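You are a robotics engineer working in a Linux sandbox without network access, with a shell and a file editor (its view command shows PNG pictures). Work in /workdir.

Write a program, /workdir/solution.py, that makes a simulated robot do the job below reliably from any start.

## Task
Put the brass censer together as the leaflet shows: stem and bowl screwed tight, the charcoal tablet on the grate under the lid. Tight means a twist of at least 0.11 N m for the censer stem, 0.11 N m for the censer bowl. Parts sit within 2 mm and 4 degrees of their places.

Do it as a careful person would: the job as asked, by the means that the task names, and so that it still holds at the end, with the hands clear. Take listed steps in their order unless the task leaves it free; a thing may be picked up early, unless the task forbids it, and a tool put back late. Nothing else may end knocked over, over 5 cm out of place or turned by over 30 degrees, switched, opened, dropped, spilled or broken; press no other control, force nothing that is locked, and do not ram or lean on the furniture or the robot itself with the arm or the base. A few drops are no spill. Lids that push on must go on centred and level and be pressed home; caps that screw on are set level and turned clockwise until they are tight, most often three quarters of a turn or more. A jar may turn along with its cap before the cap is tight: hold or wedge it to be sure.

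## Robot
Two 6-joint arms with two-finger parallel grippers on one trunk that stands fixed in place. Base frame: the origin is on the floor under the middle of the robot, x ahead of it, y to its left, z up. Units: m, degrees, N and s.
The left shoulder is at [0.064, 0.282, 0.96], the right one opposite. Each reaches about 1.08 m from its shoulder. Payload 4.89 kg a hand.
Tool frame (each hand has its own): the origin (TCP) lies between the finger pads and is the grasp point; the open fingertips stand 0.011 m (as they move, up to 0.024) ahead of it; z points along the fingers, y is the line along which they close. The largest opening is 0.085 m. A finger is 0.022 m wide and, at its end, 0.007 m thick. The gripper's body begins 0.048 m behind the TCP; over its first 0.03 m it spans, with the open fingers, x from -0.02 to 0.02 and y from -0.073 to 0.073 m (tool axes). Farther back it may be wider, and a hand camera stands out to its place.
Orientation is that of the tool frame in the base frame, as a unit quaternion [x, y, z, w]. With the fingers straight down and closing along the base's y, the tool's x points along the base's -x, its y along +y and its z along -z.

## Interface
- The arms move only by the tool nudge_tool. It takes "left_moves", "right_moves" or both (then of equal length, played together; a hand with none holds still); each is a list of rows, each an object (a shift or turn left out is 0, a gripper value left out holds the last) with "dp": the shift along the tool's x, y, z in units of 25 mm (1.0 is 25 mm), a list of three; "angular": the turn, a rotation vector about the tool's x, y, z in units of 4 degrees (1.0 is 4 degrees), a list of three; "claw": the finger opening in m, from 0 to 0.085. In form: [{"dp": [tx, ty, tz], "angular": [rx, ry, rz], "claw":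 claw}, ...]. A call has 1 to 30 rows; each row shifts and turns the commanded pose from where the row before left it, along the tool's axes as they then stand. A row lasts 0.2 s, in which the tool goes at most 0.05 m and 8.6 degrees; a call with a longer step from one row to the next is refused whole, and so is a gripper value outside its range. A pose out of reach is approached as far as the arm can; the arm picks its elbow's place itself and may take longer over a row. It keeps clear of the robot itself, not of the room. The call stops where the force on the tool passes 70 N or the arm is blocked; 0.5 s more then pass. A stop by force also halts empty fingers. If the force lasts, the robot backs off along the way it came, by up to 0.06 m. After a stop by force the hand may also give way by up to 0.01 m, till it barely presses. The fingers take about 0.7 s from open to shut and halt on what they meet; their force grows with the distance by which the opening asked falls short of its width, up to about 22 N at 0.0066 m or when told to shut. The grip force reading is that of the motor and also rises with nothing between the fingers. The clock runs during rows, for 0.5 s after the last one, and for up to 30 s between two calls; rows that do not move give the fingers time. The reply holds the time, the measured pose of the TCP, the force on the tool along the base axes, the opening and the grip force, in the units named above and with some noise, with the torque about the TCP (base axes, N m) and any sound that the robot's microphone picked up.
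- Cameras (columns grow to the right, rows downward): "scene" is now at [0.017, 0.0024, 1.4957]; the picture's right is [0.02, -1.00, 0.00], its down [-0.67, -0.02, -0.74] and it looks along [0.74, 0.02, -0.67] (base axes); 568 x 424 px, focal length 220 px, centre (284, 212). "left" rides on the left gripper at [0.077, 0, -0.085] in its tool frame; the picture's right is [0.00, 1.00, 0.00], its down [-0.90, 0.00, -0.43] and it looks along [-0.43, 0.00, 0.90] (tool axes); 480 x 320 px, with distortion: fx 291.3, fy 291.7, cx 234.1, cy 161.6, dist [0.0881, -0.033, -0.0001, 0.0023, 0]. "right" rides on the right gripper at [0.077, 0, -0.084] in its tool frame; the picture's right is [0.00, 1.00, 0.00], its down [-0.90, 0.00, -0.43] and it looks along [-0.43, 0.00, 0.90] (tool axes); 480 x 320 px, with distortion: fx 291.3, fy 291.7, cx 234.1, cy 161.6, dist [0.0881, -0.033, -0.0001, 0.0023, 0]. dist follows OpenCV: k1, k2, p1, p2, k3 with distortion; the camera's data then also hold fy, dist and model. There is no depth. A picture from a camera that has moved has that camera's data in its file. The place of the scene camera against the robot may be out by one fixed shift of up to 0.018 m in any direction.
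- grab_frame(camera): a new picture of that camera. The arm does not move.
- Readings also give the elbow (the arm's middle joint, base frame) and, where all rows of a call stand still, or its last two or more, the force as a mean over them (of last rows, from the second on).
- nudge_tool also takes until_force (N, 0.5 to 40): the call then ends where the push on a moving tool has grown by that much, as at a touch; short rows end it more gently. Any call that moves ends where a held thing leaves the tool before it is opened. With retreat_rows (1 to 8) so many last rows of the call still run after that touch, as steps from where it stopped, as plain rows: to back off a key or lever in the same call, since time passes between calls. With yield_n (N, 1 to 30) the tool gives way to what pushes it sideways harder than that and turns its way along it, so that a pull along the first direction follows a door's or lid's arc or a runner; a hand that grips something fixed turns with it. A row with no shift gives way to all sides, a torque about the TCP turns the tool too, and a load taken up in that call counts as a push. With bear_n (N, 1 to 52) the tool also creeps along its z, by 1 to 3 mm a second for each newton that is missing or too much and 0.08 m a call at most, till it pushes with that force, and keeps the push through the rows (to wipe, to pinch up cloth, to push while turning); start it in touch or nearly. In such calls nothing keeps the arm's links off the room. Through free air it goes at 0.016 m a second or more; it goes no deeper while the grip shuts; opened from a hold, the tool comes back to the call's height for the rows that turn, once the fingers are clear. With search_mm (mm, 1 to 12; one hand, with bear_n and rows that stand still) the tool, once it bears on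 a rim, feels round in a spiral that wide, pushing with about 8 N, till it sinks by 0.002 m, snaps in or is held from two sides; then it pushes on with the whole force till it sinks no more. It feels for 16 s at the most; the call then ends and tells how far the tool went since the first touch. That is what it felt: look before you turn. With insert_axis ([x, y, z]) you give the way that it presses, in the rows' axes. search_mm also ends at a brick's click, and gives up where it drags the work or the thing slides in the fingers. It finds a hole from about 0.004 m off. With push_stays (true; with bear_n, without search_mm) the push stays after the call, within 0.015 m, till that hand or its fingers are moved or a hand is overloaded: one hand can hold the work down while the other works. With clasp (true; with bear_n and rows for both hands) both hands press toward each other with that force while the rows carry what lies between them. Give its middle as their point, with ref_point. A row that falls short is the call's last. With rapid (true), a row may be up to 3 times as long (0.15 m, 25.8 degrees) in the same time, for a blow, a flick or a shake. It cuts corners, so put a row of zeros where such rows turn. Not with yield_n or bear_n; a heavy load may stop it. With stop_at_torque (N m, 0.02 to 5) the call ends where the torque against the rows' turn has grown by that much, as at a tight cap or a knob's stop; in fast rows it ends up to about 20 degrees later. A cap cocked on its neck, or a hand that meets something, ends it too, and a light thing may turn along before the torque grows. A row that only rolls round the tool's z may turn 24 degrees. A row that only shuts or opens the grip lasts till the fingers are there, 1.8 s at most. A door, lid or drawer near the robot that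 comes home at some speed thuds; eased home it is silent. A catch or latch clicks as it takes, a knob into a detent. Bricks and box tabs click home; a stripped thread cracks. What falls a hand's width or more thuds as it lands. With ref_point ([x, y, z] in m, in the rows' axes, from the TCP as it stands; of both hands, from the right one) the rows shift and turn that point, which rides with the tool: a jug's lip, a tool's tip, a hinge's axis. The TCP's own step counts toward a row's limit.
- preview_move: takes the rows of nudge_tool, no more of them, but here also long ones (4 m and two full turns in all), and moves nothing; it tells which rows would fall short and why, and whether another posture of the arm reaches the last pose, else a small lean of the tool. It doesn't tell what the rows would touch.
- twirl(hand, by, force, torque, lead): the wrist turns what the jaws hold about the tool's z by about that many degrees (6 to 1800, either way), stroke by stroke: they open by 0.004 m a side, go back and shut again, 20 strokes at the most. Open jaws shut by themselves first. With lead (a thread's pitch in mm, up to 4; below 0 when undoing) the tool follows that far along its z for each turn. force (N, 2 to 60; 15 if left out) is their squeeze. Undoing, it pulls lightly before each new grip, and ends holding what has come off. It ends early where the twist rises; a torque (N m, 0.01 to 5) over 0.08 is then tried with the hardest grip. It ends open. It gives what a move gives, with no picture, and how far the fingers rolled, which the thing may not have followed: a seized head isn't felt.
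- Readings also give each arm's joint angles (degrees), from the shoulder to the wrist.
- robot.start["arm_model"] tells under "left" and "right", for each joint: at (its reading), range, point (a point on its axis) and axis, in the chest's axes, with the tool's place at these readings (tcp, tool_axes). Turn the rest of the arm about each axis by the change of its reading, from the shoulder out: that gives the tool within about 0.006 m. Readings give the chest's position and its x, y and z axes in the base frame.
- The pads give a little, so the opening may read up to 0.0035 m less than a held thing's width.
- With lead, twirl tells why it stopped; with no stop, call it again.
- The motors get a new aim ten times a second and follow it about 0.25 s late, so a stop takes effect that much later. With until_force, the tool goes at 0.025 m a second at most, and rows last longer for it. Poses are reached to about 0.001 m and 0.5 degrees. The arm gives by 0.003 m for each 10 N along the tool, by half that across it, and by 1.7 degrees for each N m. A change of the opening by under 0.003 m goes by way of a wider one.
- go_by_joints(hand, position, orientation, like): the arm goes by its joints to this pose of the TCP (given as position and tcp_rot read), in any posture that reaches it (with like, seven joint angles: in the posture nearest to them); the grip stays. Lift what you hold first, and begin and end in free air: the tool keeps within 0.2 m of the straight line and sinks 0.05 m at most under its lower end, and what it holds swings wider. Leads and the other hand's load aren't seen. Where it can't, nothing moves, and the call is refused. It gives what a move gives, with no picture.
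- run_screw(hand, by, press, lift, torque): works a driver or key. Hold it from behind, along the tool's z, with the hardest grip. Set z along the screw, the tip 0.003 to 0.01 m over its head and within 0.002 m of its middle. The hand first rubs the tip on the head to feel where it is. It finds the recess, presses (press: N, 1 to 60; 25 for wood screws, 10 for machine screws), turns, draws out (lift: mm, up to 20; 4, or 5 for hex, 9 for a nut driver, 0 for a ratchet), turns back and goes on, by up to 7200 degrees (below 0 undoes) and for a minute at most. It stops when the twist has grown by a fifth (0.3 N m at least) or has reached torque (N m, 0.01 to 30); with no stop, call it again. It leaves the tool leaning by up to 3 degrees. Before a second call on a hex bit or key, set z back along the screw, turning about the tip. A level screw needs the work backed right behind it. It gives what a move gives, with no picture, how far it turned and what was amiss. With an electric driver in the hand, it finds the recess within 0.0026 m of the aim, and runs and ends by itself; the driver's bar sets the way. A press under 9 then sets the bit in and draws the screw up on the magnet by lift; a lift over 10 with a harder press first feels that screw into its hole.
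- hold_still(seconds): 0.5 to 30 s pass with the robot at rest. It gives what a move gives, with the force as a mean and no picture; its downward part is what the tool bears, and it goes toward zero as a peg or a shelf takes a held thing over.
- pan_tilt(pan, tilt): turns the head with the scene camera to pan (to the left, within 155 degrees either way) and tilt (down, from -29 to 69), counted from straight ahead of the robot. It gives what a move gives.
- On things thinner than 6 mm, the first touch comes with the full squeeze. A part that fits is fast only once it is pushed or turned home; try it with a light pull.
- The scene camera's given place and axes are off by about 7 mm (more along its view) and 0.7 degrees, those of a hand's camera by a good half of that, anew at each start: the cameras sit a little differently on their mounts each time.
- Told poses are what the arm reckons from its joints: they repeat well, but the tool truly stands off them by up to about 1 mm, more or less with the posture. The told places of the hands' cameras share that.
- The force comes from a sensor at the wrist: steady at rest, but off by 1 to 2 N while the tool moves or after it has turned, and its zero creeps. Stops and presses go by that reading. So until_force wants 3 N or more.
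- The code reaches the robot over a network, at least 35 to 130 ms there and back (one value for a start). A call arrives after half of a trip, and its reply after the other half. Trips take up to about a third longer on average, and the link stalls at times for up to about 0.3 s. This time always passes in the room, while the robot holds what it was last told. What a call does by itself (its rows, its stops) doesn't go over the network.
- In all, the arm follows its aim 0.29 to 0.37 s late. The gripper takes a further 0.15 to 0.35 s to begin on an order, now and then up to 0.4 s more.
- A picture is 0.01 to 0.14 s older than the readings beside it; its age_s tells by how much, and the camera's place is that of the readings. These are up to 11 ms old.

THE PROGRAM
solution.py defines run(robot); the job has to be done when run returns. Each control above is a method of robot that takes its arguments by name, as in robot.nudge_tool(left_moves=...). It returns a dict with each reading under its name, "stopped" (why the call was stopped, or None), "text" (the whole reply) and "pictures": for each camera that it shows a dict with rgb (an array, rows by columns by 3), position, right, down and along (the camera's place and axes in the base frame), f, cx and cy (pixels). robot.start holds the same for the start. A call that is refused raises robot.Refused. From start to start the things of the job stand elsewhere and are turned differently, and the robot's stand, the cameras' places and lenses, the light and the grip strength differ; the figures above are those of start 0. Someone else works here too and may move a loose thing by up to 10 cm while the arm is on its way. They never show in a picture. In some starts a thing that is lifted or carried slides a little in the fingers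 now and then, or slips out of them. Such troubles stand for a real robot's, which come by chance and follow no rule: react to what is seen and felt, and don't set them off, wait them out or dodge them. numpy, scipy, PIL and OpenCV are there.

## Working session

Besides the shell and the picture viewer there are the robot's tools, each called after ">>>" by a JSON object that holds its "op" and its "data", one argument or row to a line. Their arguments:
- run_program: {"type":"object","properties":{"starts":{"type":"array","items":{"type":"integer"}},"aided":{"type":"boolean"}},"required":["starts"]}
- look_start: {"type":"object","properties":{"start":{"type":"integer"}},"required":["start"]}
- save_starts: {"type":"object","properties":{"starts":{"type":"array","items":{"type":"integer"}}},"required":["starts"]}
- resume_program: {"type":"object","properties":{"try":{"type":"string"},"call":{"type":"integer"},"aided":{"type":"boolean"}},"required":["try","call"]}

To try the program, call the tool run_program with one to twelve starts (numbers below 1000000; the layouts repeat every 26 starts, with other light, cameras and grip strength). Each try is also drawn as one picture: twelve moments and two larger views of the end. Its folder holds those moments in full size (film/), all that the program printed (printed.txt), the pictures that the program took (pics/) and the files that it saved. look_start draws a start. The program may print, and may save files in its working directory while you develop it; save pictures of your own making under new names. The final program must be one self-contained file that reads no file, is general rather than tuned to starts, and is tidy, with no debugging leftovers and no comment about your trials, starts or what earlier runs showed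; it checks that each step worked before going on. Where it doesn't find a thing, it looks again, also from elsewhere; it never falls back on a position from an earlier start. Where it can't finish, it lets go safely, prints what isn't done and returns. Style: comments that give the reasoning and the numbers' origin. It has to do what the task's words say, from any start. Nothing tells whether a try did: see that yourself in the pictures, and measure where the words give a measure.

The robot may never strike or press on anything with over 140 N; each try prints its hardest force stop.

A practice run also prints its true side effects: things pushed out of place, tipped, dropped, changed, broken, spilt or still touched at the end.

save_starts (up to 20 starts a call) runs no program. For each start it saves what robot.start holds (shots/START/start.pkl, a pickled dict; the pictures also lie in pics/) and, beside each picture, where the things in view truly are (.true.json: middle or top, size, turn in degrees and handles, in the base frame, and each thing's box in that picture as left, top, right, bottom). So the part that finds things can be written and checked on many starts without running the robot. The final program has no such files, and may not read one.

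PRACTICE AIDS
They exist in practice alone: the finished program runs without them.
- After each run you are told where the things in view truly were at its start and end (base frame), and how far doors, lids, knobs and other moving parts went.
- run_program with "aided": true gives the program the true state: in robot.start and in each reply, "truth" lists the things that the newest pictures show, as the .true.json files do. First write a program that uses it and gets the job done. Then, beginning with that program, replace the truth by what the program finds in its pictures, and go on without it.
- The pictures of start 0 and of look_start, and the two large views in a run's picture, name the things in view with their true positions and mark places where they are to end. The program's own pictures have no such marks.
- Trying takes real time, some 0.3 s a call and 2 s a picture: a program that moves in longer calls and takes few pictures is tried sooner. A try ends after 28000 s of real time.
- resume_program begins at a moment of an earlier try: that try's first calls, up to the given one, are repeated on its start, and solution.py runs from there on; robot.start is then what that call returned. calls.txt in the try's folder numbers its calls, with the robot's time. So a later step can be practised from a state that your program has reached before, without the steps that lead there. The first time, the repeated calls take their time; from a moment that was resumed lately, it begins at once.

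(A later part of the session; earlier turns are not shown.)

```bash
cd /workdir; wc -l src/*; cat src/a_head.py src/b_arm.py
```

```text
  115 src/a_head.py
  205 src/b_arm.py
  284 src/c_view.py
  521 src/d_bench.py
  221 src/e_job.py
 1346 total
"""Put the brass censer together: foot, stem, bowl, grate, charcoal tablet, lid.

The foot turns on the table long before a thread is tight, so one hand (the holder) grips it
from the side while the other (the worker) builds on it from above. The holder's camera then
hangs lower than the table top, which is why the censer is built near the front edge.

All six parts are round. Each is found by its colour and measured by fitting the outline of
its profile to the edges in a hand camera's picture. Lengths are in m and angles in degrees,
unless a comment says otherwise.
"""
import itertools

import cv2
import numpy as np
from scipy import ndimage
from scipy.spatial.transform import Rotation

UP = np.array([0.0, 0.0, 1.0])
LEVEL = 1 - UP      # multiplied by this, a vector loses its upright part


class Trouble(Exception):
    """A step did not work, but may at another try."""


class Defeat(Exception):
    """The job cannot be finished."""


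def unit(v):
    return v / np.linalg.norm(v, axis=-1, keepdims=True)


def apart(a, b):
    """Level distance between points."""
    return np.linalg.norm(np.asarray(a)[..., :2] - np.asarray(b)[..., :2], axis=-1)


def turn(rotvec):
    return Rotation.from_rotvec(rotvec).as_matrix()


# ------------------------------------------------------------------------------- the parts

def circle(radius, height, count=180):
    a = np.linspace(0, 2 * np.pi, count, endpoint=False)
    return np.column_stack([radius * np.cos(a), radius * np.sin(a), np.full(count, height)])


class Part:
    """A round part. Lengths are given in mm, as measured on the parts, from their undersides.

    profile: (radius, height) of the circles that can form its outline
    height:  over all, with stud or knob
    low:     how far down the pads reach: over the widest band, yet clear of what is below
    seat:    height of its underside over the table in the finished censer
    leans:   how far its axis is from upright when it lies on another face of its profile,
             each with the swing after which it falls back on its feet
    """

    def __init__(self, name, colour, profile, height, low, seat, leans):
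        self.name, self.colour, self.leans = name, colour, leans
        self.height, self.low, self.seat = height / 1000, low / 1000, seat / 1000
        self.radius = max(r for r, _ in profile) / 1000
        self.points = np.concatenate([circle(r / 1000, z / 1000) for r, z in profile])

    def gape(self, spare=0.008):
        """An opening with little to spare on each side, for the neighbours' sake."""
        return 2 * (self.radius + spare)


FOOT = Part('foot', 'red', [(29.5, 0), (30, 12.5), (29.5, 13.3)],
            height=25, low=4.5, seat=0, leans={})
STEM = Part('stem', 'brass', [(12.1, 0), (12, 5), (11.6, 25.5), (10.6, 35.1), (2.5, 42.5)],
            height=42.5, low=6, seat=17.7, leans={91: 82})
BOWL = Part('bowl', 'brass', [(13.8, 0), (26.3, 18.1), (28, 21.1), (29.1, 36.3)],
            height=36, low=20, seat=52.7, leans={56: 50, 180: 96})
# The grate's wall mirrors the wood, so only its two upper edges show against the table.
GRATE = Part('grate', 'grey', [(29.25, 13.7), (25.1, 19.4)],
             height=20, low=7, seat=83, leans={180: 110})
TABLET = Part('tablet', 'black', [(16.3, 0), (16.6, 14.4)],
              height=15, low=5.5, seat=100, leans={90: 70})
LID = Part('lid', 'brass', [(28.6, 0), (29, 18.9), (22.3, 31.4), (8, 54.3)],
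           height=55, low=8, seat=97, leans={121: 90})
PARTS = [FOOT, STEM, BOWL, GRATE, TABLET, LID]      # in the leaflet's order
SCREWED, LAID = PARTS[1:3], PARTS[3:]


class Body:
    """A part at rest, with its axis leaning from upright toward a heading.

    base lies level with its lowest point, under its waist: the middle of the gripped band.
    """

    def __init__(self, part, base, lean=0, heading=0):
        self.part, self.base, self.lean, self.heading = part, base, lean, heading
        # The grate has the same outline both ways up.
        spin = Rotation.from_euler('ZY', [heading, lean * (part is not GRATE)], degrees=True)
        waist = (part.low + 0.18 * part.height) * UP
        points = spin.apply(part.points - waist)
        up = -points[:, 2].min() if lean and part is not GRATE else waist[2]
        self.points = base + points + up * UP
        self.middle = base + spin.apply(0.45 * part.height * UP - waist) + up * UP
        self.low = max(up - 0.012, 0.0035) if lean else part.low

    def across(self):
        """The two yaws at which the fingers close across it as it lies."""
        return self.heading + np.array([180, 0])

    def cylinder(self):
        """The upright cylinder round it: x, y, radius and top."""
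        top = max(self.points[:, 2].max(), self.base[2] + self.part.height * (not self.lean))
        return *self.base[:2], apart(self.points, self.base).max(), top


# -------------------------------------------------------------------------------- the arms

OPEN = 0.085
SQUEEZE = 0.0055    # a side: 3.3 mm give the full force, and the pads yield by up to 1.8


def tool_axes(yaw, tilt):
    """Fingers down, swung by tilt toward the heading yaw; they close level, across it."""
    return Rotation.from_euler('ZY', [yaw, 180 - tilt], degrees=True).as_matrix()


def fingertip(opening):
    """How far the tips stand ahead of the TCP: 0.011 to 0.024, swung on links of 0.057."""
    return np.sqrt(0.057 ** 2 - ((opening - 0.0127) / 2) ** 2) - 0.0325


def finger_boxes(opening):
    """Pad, back and knuckle of each finger, as ranges along the tool's x, y and z."""
    tip = fingertip(opening)
    return [((-half, half), (side * opening / 2, side * (opening / 2 + thick)),
             (tip - 0.06, tip - back))
            for side in (1, -1)
            for half, thick, back in ((0.011, 0.0075, 0), (0.008, 0.015, 0.006),
                                      (0.014, 0.033, 0.031))]


def hand_points(opening):
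    """Points that fill fingers, linkage, body, camera and wrist, in the tool frame."""
    wide = max(opening / 2 + 0.033, 0.064)
    boxes = finger_boxes(opening) + [
        ((-0.02, 0.02), (-wide, wide), (-0.085, -0.04)),
        ((-0.056, 0.038), (-0.038, 0.038), (-0.12, -0.085)),
        ((0.038, 0.099), (-0.045, 0.045), (-0.117, -0.085)),
        ((-0.05, 0.05), (-0.05, 0.05), (-0.3, -0.14))]
    return np.array([point for box in boxes for point in itertools.product(
        *(np.linspace(a, b, min(2 + int(abs(b - a) / 0.012), 7)) for a, b in box))])


class Arm:
    """One arm. Rows shift the commanded pose, so that is kept here as tcp and tool.

    A pose is a tuple (place of the TCP, yaw, tilt).
    """

    def __init__(self, robot, name):
        self.robot, self.name, self.reply = robot, name, robot.start
        self.side = 1 if name == 'left' else -1
        self.root = np.array([0.06, 0.42 * self.side, 0.96])    # on its first, upright axis
        self.tcp, self.tool = self.measured()
        self.mount = None       # the camera's place and rotation vector, in the tool frame
        self.load = None        # the part in the fingers
        self.grasp = None       # its base, in the tool frame
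        self.cargo = None       # points on it, in the tool frame

    def read(self, what):
        return np.array(self.reply[f'{self.name}_{what}'], float)

    def measured(self):
        return self.read('position'), Rotation.from_quat(self.read('tcp_rot')).as_matrix()

    def pose(self):
        """The commanded pose, with the yaw wound as far as the wrist really is."""
        joints = self.read('joint angles')
        yaw = np.degrees(np.arctan2(-self.tool[0, 1], self.tool[1, 1]))
        yaw += 360 * round((self.side * (joints[6] - joints[0]) - yaw) / 360)
        return self.tcp, yaw, np.degrees(np.arctan2(-self.tool[2, 0], -self.tool[2, 2]))

    def heading(self, wrist):
        """Direction of the plane of the arm, from which the wrist stands 0.134 inward."""
        x, y, _ = (wrist - self.root).T
        inward = np.arcsin(0.134 / np.maximum(np.hypot(x, y), 0.134))
        return np.degrees(np.arctan2(y, x) + self.side * inward)

    def posture(self, tcp, yaw, tilt):
        """The forearm's end (abreast of the wrist), the link from there to the wrist, and outward.

        The lengths are those of robot.start['arm_model'].
        """
        along = tool_axes(yaw, tilt)[:, 2]
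        wrist = tcp - 0.2418 * along
        across = tool_axes(self.heading(wrist), 0)[:, 1]
        link = unit(np.cross(along, across))
        return wrist - 0.1 * link, link, self.side * across

    def reaches(self, tcp, yaw, tilt):
        """Whether the pose can be had elbow up, with some bend left and the wrist off its stops.

        A hand that leans outward by over 50 degrees meets its own forearm.
        """
        end, link, outward = self.posture(tcp, yaw, tilt)
        x, _, z = tool_axes(yaw, tilt).T
        roll = np.degrees(np.arccos(np.clip(-link @ x, -1, 1)))
        span = np.sum((end - self.root) ** 2) - 0.134 ** 2
        return (0.25 ** 2 < span < 0.811 ** 2 and -0.87 < z @ outward < 0.72
                and max(roll, abs(yaw - self.heading(end))) < 170)

    def elbow(self, tcp, yaw, tilt):
        """The inner side of the elbow; the upper arm is 0.425 long, the forearm 0.392."""
        end, _, outward = self.posture(tcp, yaw, tilt)
        shoulder = self.root - 0.134 * outward
        span, way = np.linalg.norm(end - shoulder), unit(end - shoulder)
        along = (span ** 2 + 0.425 ** 2 - 0.392 ** 2) / (2 * span)
        above = np.sqrt(max(0.425 ** 2 - along ** 2, 0))
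        return shoulder + along * way + above * np.cross(way, self.side * outward)

    def outline(self, shape, tcp, yaw, tilt):
        """The hand's points in that pose, and some under the forearm's end, 0.06 in radius."""
        end, _, outward = self.posture(tcp, yaw, tilt)
        heel = [end + out * outward + ahead * np.cross(outward, UP) - 0.06 * UP
                for out in np.arange(-0.04, 0.2, 0.04) for ahead in (-0.03, 0.03)]
        return np.vstack([tcp + shape @ tool_axes(yaw, tilt).T, heel])

    def pulled_in(self, tcp, yaw, tilt):
        """The pose, drawn toward the shoulder, or else upright, as far as it takes to reach it."""
        inward = unit((self.root - tcp) * LEVEL)
        for ease, way in itertools.product((1, 0.85, 0.65), np.arange(0, 0.35, 0.005)):
            if self.reaches(tcp + way * inward, yaw, ease * tilt):
                return tcp + way * inward, yaw, ease * tilt
        return tcp, yaw, tilt

    def send(self, rows, **options):
        """Play rows; returns why they were cut short, or None."""
        for first in range(0, len(rows), 30):
            batch = rows[first:first + 30]
            self.reply = self.robot.nudge_tool(**{self.name + '_moves': batch}, **options)
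            if self.reply['stopped']:
                self.tcp, self.tool = self.measured()
                return self.reply['stopped']
            for row in batch:
                self.tcp = self.tcp + self.tool @ row.get('dp', np.zeros(3)) * 0.025
                self.tool = self.tool @ turn(np.radians(row.get('angular', np.zeros(3))) * 4)
        return None

    def rows(self, poses, step=0.04, swing=8, opening=None):
        """Rows through the poses, none longer than step or turning by more than swing."""
        rows, tcp, tool = [], self.tcp, self.tool
        corners = [np.hstack(pose) for pose in [self.pose(), *poses]]
        for a, b in zip(corners, corners[1:]):
            count = max(np.linalg.norm((b - a)[:3]) / step, np.linalg.norm((b - a)[3:]) / swing)
            for stage in np.linspace(a, b, int(count - 1e-6) + 2)[1:]:
                # The arm ignores shifts under 0.1 mm, so those are saved up.
                shift = (stage[:3] - tcp) * (np.linalg.norm(stage[:3] - tcp) > 0.00015)
                after = tool_axes(*stage[3:])
                spin = Rotation.from_matrix(tool.T @ after).as_rotvec(degrees=True)
                rows.append({'dp': (shift @ tool / 0.025).tolist(), 'angular': (spin / 4).tolist()})
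                tcp, tool = tcp + shift, after
        if opening:
            rows[0]['claw'] = opening
        return rows

    def move(self, *poses, step=0.04, swing=8, opening=None):
        """Go through free air and come to rest."""
        stopped = self.send(self.rows(poses, step, swing, opening) + [{}])
        tcp, tool = self.measured()
        short = np.linalg.norm(tcp - self.tcp)
        if short > 0.002 and np.linalg.norm(self.read('wrist_force')) < 12:     # not just bent
            self.tcp, self.tool = tcp, tool
        if stopped or short > 0.01:
            raise Trouble(f'the {self.name} arm did not arrive: {stopped or "out of reach"}')

    def shifted(self, by):
        tcp, yaw, tilt = self.pose()
        return tcp + by, yaw, tilt

    def home_in(self, place, within=0.0007):
        """Get the TCP right over a place. The joints stick by up to 1 mm, hence the repeats."""
        for _ in range(5):
            miss = (place - self.read('position')) * LEVEL
            if np.linalg.norm(miss) < within:
                return
            self.move(self.shifted(0.7 * miss))

    def feel(self, pose, force, step, opening=None):
        """Go toward the pose until a touch of that force; returns whether there was one."""
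        start, way = self.tcp, pose[0] - self.tcp
        touched = self.send(self.rows([pose], step, 8, opening) + [{}], until_force=force)
        if touched:     # the commanded pose then lies on the line, as far along as the tool got
            self.tcp = start + way * ((self.tcp - start) @ way) / max(way @ way, 1e-9)
        return bool(touched)

    def claw(self, opening):
        self.send([{'claw': opening}])

    def grips(self, part):
        """Whether the opening is the part's width, give or take what the pads yield."""
        return abs(self.read('opening') - 2 * part.radius) < 0.004

    def shut(self, part):
        self.claw(part.gape(-SQUEEZE))
        return self.grips(part)

    def loaded(self):
        """Whether the load is still between the fingers, if only by a narrower part of it."""
        return self.read('opening') > self.load.gape(0.001 - SQUEEZE)

    def view(self):
        picture = self.robot.grab_frame(camera=self.name)['pictures'][self.name]
        tcp, tool = self.measured()
        if self.mount is None:
            axes = np.column_stack([picture[k] for k in ('right', 'down', 'along')])
            self.mount = np.append((picture['position'] - tcp) @ tool,
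                                   Rotation.from_matrix(tool.T @ axes).as_rotvec())
        return View(picture, tcp, tool, self.read('opening'), self.mount)
```

```bash
cd /workdir; cat src/c_view.py
```

```text
# ---------------------------------------------------------------------------------- seeing

NORMALS = circle(1, 0, 60)[:, :2]       # the directions in which an outline is probed


def ramp(x, zero, one):
    return np.clip((x - zero) / (one - zero), 0, 1).astype(np.float32)


def sample(image, pixels):
    pixels = pixels.astype(np.float32)
    values = cv2.remap(image, pixels.reshape(1, -1, 2), None, cv2.INTER_LINEAR)
    return values.reshape(pixels.shape[:-1] + image.shape[2:])


def peaks(response):
    """Column of each row's maximum, refined by a parabola through its neighbours."""
    i = np.clip(response.argmax(1), 1, response.shape[1] - 2)
    a, b, c = (response[np.arange(len(i)), i + k] for k in (-1, 0, 1))
    return i + np.clip(0.5 * (a - c) / np.minimum(a - 2 * b + c, -1e-6), -1, 1)


def settle(misfit, x, scale, stiff):
    """Least squares by Gauss-Newton steps in which misfits beyond scale count ever less.

    stiff ties each unknown to zero, in units of misfit per unit of x.
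    """
    for _ in range(5):
        r = misfit(x)
        slope = np.column_stack([(misfit(x + 0.01 * e) - r) / 0.01 for e in np.eye(len(x))])
        weighted = slope.T / (1 + (r / scale) ** 2)
        tie = np.square(stiff) + 1e-6
        x = x - np.linalg.solve(weighted @ slope + np.diag(tie), weighted @ r + tie * x)
    return x


class View:
    """A hand camera's picture, with the tool's pose and opening at that moment.

    The camera is placed by its mount on the tool, not by the picture's own data: those wander
    against the TCP by up to 1 mm with the arm's posture.
    """

    def __init__(self, picture, tcp, tool, opening, mount):
        self.tcp, self.tool, self.opening = tcp, tool, opening
        self.rgb = np.asarray(picture['rgb'], np.float32)
        self.lens = np.array([[picture['f'], 0, picture['cx']],
                              [0, picture.get('fy', picture['f']), picture['cy']], [0, 0, 1]])
        self.distortion = np.array(picture.get('dist', np.zeros(5)), float)
        self.remount(mount)
        self.sort_colours()

    def aim(self, mount):
        self.eye, self.axes = self.tcp + self.tool @ mount[:3], self.tool @ turn(mount[3:])

    def remount(self, mount):
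        """Set the camera's place and mark the pixels that the fingers leave clear."""
        self.aim(mount)
        clear = np.zeros(self.rgb.shape[:2], np.uint8)
        clear[1:-1, 1:-1] = 1
        for box in finger_boxes(self.opening):
            corners = np.array(list(itertools.product(*box)))
            clear[self.cover(self.tcp + corners @ self.tool.T)] = 0
        self.clear = cv2.erode(clear, np.ones((5, 5))).astype(np.float32)

    def sort_colours(self):
        """Rate each pixel from 0 to 1 for each material.

        Logarithms of colour ratios do not change in shadow, and taking off the table's own
        (the bright, mildly warm pixels) removes the colour cast. Red/green and green/blue
        are then about (0.15, 0.9) on brass, (0.2, -0.2) on the foot and (-0.15, -0.28) on
        anything grey; each ramp has its middle about half way there, for brass sooner, as
        its highlights are paler. Tablet and floor have less than half the table's brightness.
        """
        log = np.log(cv2.GaussianBlur(self.rgb, (0, 0), 0.7) + 4)
        red, yellow, light = log[..., 0] - log[..., 1], log[..., 1] - log[..., 2], log.mean(2)
        warm = (self.rgb[..., 0] - self.rgb[..., 2]) * (yellow < 0.5) * (self.rgb.max(2) < 250)
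        wood = warm >= 0.8 * np.percentile(warm, 93)
        red, yellow, self.light = (x - np.median(x[wood]) for x in (red, yellow, light))
        self.colours = {
            'brass': ramp(yellow, 0.1, 0.5),
            'red': ramp(red - 0.55 * yellow, 0.03, 0.15),
            'grey': ramp(-red - yellow, 0.08, 0.32),
            'black': ramp(-red - yellow, 0.03, 0.2) * ramp(-self.light, 0.4, 0.85)}
        self.wood = (sum(self.colours.values()) < 0.5).astype(np.float32)
        # The floor has nearly the wood's hue. By this sum it reads -0.6 at most.
        self.bare = self.wood * (self.light + 3 * np.minimum(yellow, 0) > -0.5)
        # Level brass may mirror a lamp and bleach out: it is then bright, and less red than wood.
        glare = ramp(-red, 0.04, 0.1) * ramp(self.light, -0.05, 0.15)
        # The shaded side of a dark part shows no hue at all.
        gloom = ramp(-self.light, 1.0, 1.4)
        self.extents = {colour: np.maximum(self.colours[colour], more) for colour, more in
                        (('brass', glare), ('red', gloom), ('grey', 0), ('black', gloom))}
        # Edges are placed by a signal that mixes evenly in blurred pixels: hue times
        # brightness for the bright materials, darkness for the dark ones.
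        bright = np.exp(self.light)
        self.signals = {'brass': np.maximum(yellow, 0.6 * glare) * bright,
                        'grey': (-red - yellow) * bright, 'red': -bright, 'black': -bright}

    def project(self, points):
        d = (points - self.eye) @ self.axes
        # Points far outside the picture stay outside: there the lens polynomial folds back.
        x, y = (np.clip(d[..., i] / np.maximum(d[..., 2], 1e-3), -1.3, 1.3) for i in (0, 1))
        k1, k2, p1, p2, k3 = self.distortion
        r2 = x * x + y * y
        gain = 1 + r2 * (k1 + r2 * (k2 + r2 * k3))
        u = x * gain + 2 * p1 * x * y + p2 * (r2 + 2 * x * x)
        v = y * gain + 2 * p2 * x * y + p1 * (r2 + 2 * y * y)
        return np.stack([u, v], -1) * self.lens.diagonal()[:2] + self.lens[:2, 2]

    def point_at(self, pixel, height):
        """Where the ray through a pixel has that height."""
        xy = cv2.undistortPoints(np.array([[pixel]], float), self.lens, self.distortion)
        ray = self.axes @ np.append(xy, 1)
        return self.eye + ray * (height - self.eye[2]) / min(ray[2], -0.01)

    def cover(self, points):
        """The pixels inside the convex outline of these points."""
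        hull = cv2.convexHull(np.round(self.project(points)).astype(np.int32))
        return cv2.fillConvexPoly(np.zeros(self.rgb.shape[:2], np.uint8), hull, 1) > 0

    def edges(self, pixels, colour, reach):
        """Along each normal, the sharpest edge within reach (px) at which the colour ends."""
        steps = np.arange(-reach - 2, reach + 2.1, 0.5)
        rays = pixels[:, None] + steps[:, None] * NORMALS[:, None]
        rating, signal = sample(self.extents[colour], rays), sample(self.signals[colour], rays)
        drop = np.maximum(rating[:, :-8] - rating[:, 8:], 0) * sample(self.clear, rays)[:, 4:-4]
        best = peaks(drop * (signal[:, 3:-5] - signal[:, 5:-3]))
        found = drop[np.arange(len(best)), np.round(best).astype(int)] > 0.3
        # Blur eats into a round outline, most on brass, whose rim mirrors the wood.
        eaten = 0.42 if colour == 'brass' else 0.1
        return pixels + (best / 2 - reach + eaten)[:, None] * NORMALS, found

    def fit(self, body, stiff=1.0, reaches=(12, 5, 2.5)):
        """Shift and swivel a body from a guess until its outline lies on the picture's edges.

        stiff (px of misfit per mm) ties the height to the guess; the size in the picture
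        decides the rest. Returns the body and the share of its outline in sight that has an
        edge within 1.5 px.
        """
        def moved(points, change):
            swivel = turn(np.radians(change[3]) * UP)
            return (points - body.base) @ swivel.T + body.base + change[:3] / 1000

        def misfit(change):
            return ((self.project(moved(rim, change)) - edge) * NORMALS).sum(1)[found]

        change = np.zeros(4)        # mm along x, y and z, and degrees of heading
        for reach in reaches:
            pixels = self.project(moved(body.points, change))
            outermost = (pixels @ NORMALS.T).argmax(0)
            rim = body.points[outermost]
            edge, found = self.edges(pixels[outermost], body.part.colour, reach)
            if found.mean() < 0.3:
                return body, 0.0
            change = settle(misfit, change, reach / 4, [0, 0, stiff, 0.1 if body.lean % 180 else 9])
        in_sight = (sample(self.clear, pixels[outermost]) > 0.5) | found
        share = (abs(misfit(change)) < 1.5).sum() / in_sight.sum()
        return Body(body.part, moved(body.base, change), body.lean, body.heading + change[3]), share

    def stud(self, foot):
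        """The foot, placed by its brass stud, and how near the patch comes to a stud's width.

        The stud has its middle 21.3 mm over the table and shows about 45 mm2, blur included.
        """
        middle = foot.base + 0.0213 * UP
        brass = self.extents['brass'] * self.cover(middle + circle(0.012, 0))
        if brass.max() < 0.5:
            return foot, 0.0
        width = np.sqrt(brass.sum() / 45e-6) * np.linalg.norm(middle - self.eye) / self.lens[0, 0]
        stud = self.point_at(ndimage.center_of_mass(ramp(brass, 0.3, 0.7))[::-1], middle[2])
        return Body(FOOT, foot.base + stud - middle), min(width, 1 / width)

    def likeness(self, body, share):
        """How well a fitted body explains the picture: near 1 if it is there, else far less."""
        part, inside = body.part, self.cover(body.points)
        core = ndimage.binary_erosion(inside, iterations=2)
        around = ndimage.binary_dilation(inside, iterations=8) & ~inside
        # The leaflet's drawings have paper round them, the real parts wood.
        if sample(self.clear, self.project(body.points)).mean() < 0.95 or not core.any() \
                or self.colours[part.colour][core].mean() < 0.35 or self.wood[around].mean() < 0.3:
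            return 0.0
        if part is LID and not body.lean:
            # From above, lid and bowl have one outline. The lid's ten holes give a ripple of
            # 0.06 or more round their ring, the bowl's reflections 0.04 at most.
            light = sample(self.light, self.project(body.base + circle(0.021, 0.032)))
            return share + min(6 * (abs(np.fft.rfft(light)[10]) / len(light) - 0.05), 0.2)
        if part is GRATE:
            # Only its top shows holes. From 0.2 away they speckle it by 0.1 or more, and blur
            # fades that with the square of the distance.
            rings = np.array([circle(r, 0.017) for r in (0.009, 0.012, 0.015)])
            light = sample(self.light, self.project(body.base + rings))
            speckle = np.mean(abs(light - ndimage.median_filter(light, (1, 31), mode='wrap')))
            holes = speckle * np.sum((body.base - self.eye) ** 2) / 0.2 ** 2 > 0.05
            return share - 0.02 * (holes == bool(body.lean))
        return share

    def guesses(self, level, parts, fallen):
        """Bodies that could be what makes the patches of their colour."""
        for colour in {part.colour for part in parts}:
            patch = ndimage.binary_propagation(self.colours[colour] > 0.5,
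                                               mask=self.extents[colour] > 0.4)
            patch = ndimage.binary_fill_holes(patch & (self.clear > 0))
            depth = cv2.GaussianBlur(ndimage.distance_transform_edt(patch), (0, 0), 1)
            middles = np.argwhere((depth > 2.5) & (depth == ndimage.maximum_filter(depth, 15)))
            for (row, column), part in itertools.product(middles, parts):
                middle = self.point_at((column, row), level + 0.45 * part.height)
                distance = np.linalg.norm(middle - self.eye)
                size = depth[row, column] * distance / self.lens[0, 0] / part.radius
                if part.colour != colour or distance > 0.65 or not 0.3 < size < 1.7:
                    continue
                for lean in [0] + part.leans * (part in fallen):
                    for heading in range(0, 360, 30) if lean % 180 else [0]:
                        inner = Body(part, np.zeros(3), lean, heading).middle
                        base = self.point_at((column, row), level + inner[2]) - inner
                        yield Body(part, base, lean, heading)

    def sightings(self, level, parts=PARTS, fallen=()):
        """(likeness, body) for what seems to stand at that level, or lie there if it has fallen."""
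        found = []
        for guess in self.guesses(level, parts, fallen):
            body, share = self.fit(guess, stiff=10 if guess.lean % 180 else 1)
            distance = np.linalg.norm(body.base - self.eye)
            # A fallen part may rest askew on another, which spoils its fit from close by.
            least = 0.4 if body.part in fallen and distance < 0.26 else 0.65
            if share > least - 0.05:
                # A wrong shape often fits only at a wrong height.
                off = max(abs(body.base[2] - level) / distance - 0.02, 0)
                likeness = self.likeness(body, share) - 4 * off
                if likeness > least:
                    found.append((likeness, body))
        return found


def likeliest(sightings):
    """One body for each part, the likeliest first, such that no two take up the same room."""
    found, taken = {}, []
    for _, body in sorted(sightings, key=lambda sighting: -sighting[0]):
        if all(apart(body.middle, other.middle) > 0.7 * (body.part.radius + other.part.radius)
               for other in taken):
            taken.append(body)
            found.setdefault(body.part, body)
    return found


def find_mount(views, told):
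    """The camera's true place on its hand, from where the open fingers appear.

    They stand beside whatever is gripped, so this makes the camera exact just there. The
    mean of several pictures blurs the room and leaves the black pads sharp.
    """
    # The edges of a pad that show against the room, as (x, y, z) of their ends in mm: the tip's
    # near and inner edge, the inner far side and the outer near side. Its corners are rounded.
    lines = np.array([[(9.7, 44.4, 8.6), (9.7, 48.9, 8.6)], [(7, 42.9, 10.6), (-7, 42.9, 10.6)],
                      [(-11.25, 42.9, 4.6), (-11.25, 42.9, -17.4)],
                      [(9.7, 50.1, 7.1), (9.7, 50.1, 3.6)]]) / 1000
    view = views[0]
    grey = np.mean([v.rgb.mean(2) for v in views], 0)
    points, outward = [], []
    for mirror, (start, end) in itertools.product(([1, 1, 1], [1, -1, 1]), lines):
        line = view.tcp + (np.linspace(start, end, 9) * mirror) @ view.tool.T
        first, last = view.project(line[[0, -1]])
        away = first - view.project(view.tcp + view.tool[:, 1] * mirror[1] * 0.046)
        along = unit(last - first)
        points += list(line)
        outward += [unit(away - (away @ along) * along)] * len(line)
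    points, outward = np.array(points), np.array(outward)

    def misfit(error):
        view.aim(told + error / 1000)
        return ((view.project(points) - edge) * outward).sum(1)

    error = np.zeros(6)
    for reach in (30, 20, 10, 4, 3):
        view.aim(told + error / 1000)
        pixels = view.project(points)
        steps = np.arange(-reach - 1, reach + 1.1, 0.5)
        level = sample(grey, pixels[:, None] + steps[:, None] * outward[:, None])
        edge = pixels + (peaks(level[:, 4:] - level[:, :-4]) / 2 - reach)[:, None] * outward
        # A turn and a shift look much alike here, so turns are tied to their usual 6 mrad.
        error = settle(misfit, error, reach / 3, np.repeat([0, reach / 18], 3))
    return told + error / 1000 if np.percentile(abs(misfit(error)), 80) < 0.7 else None
```

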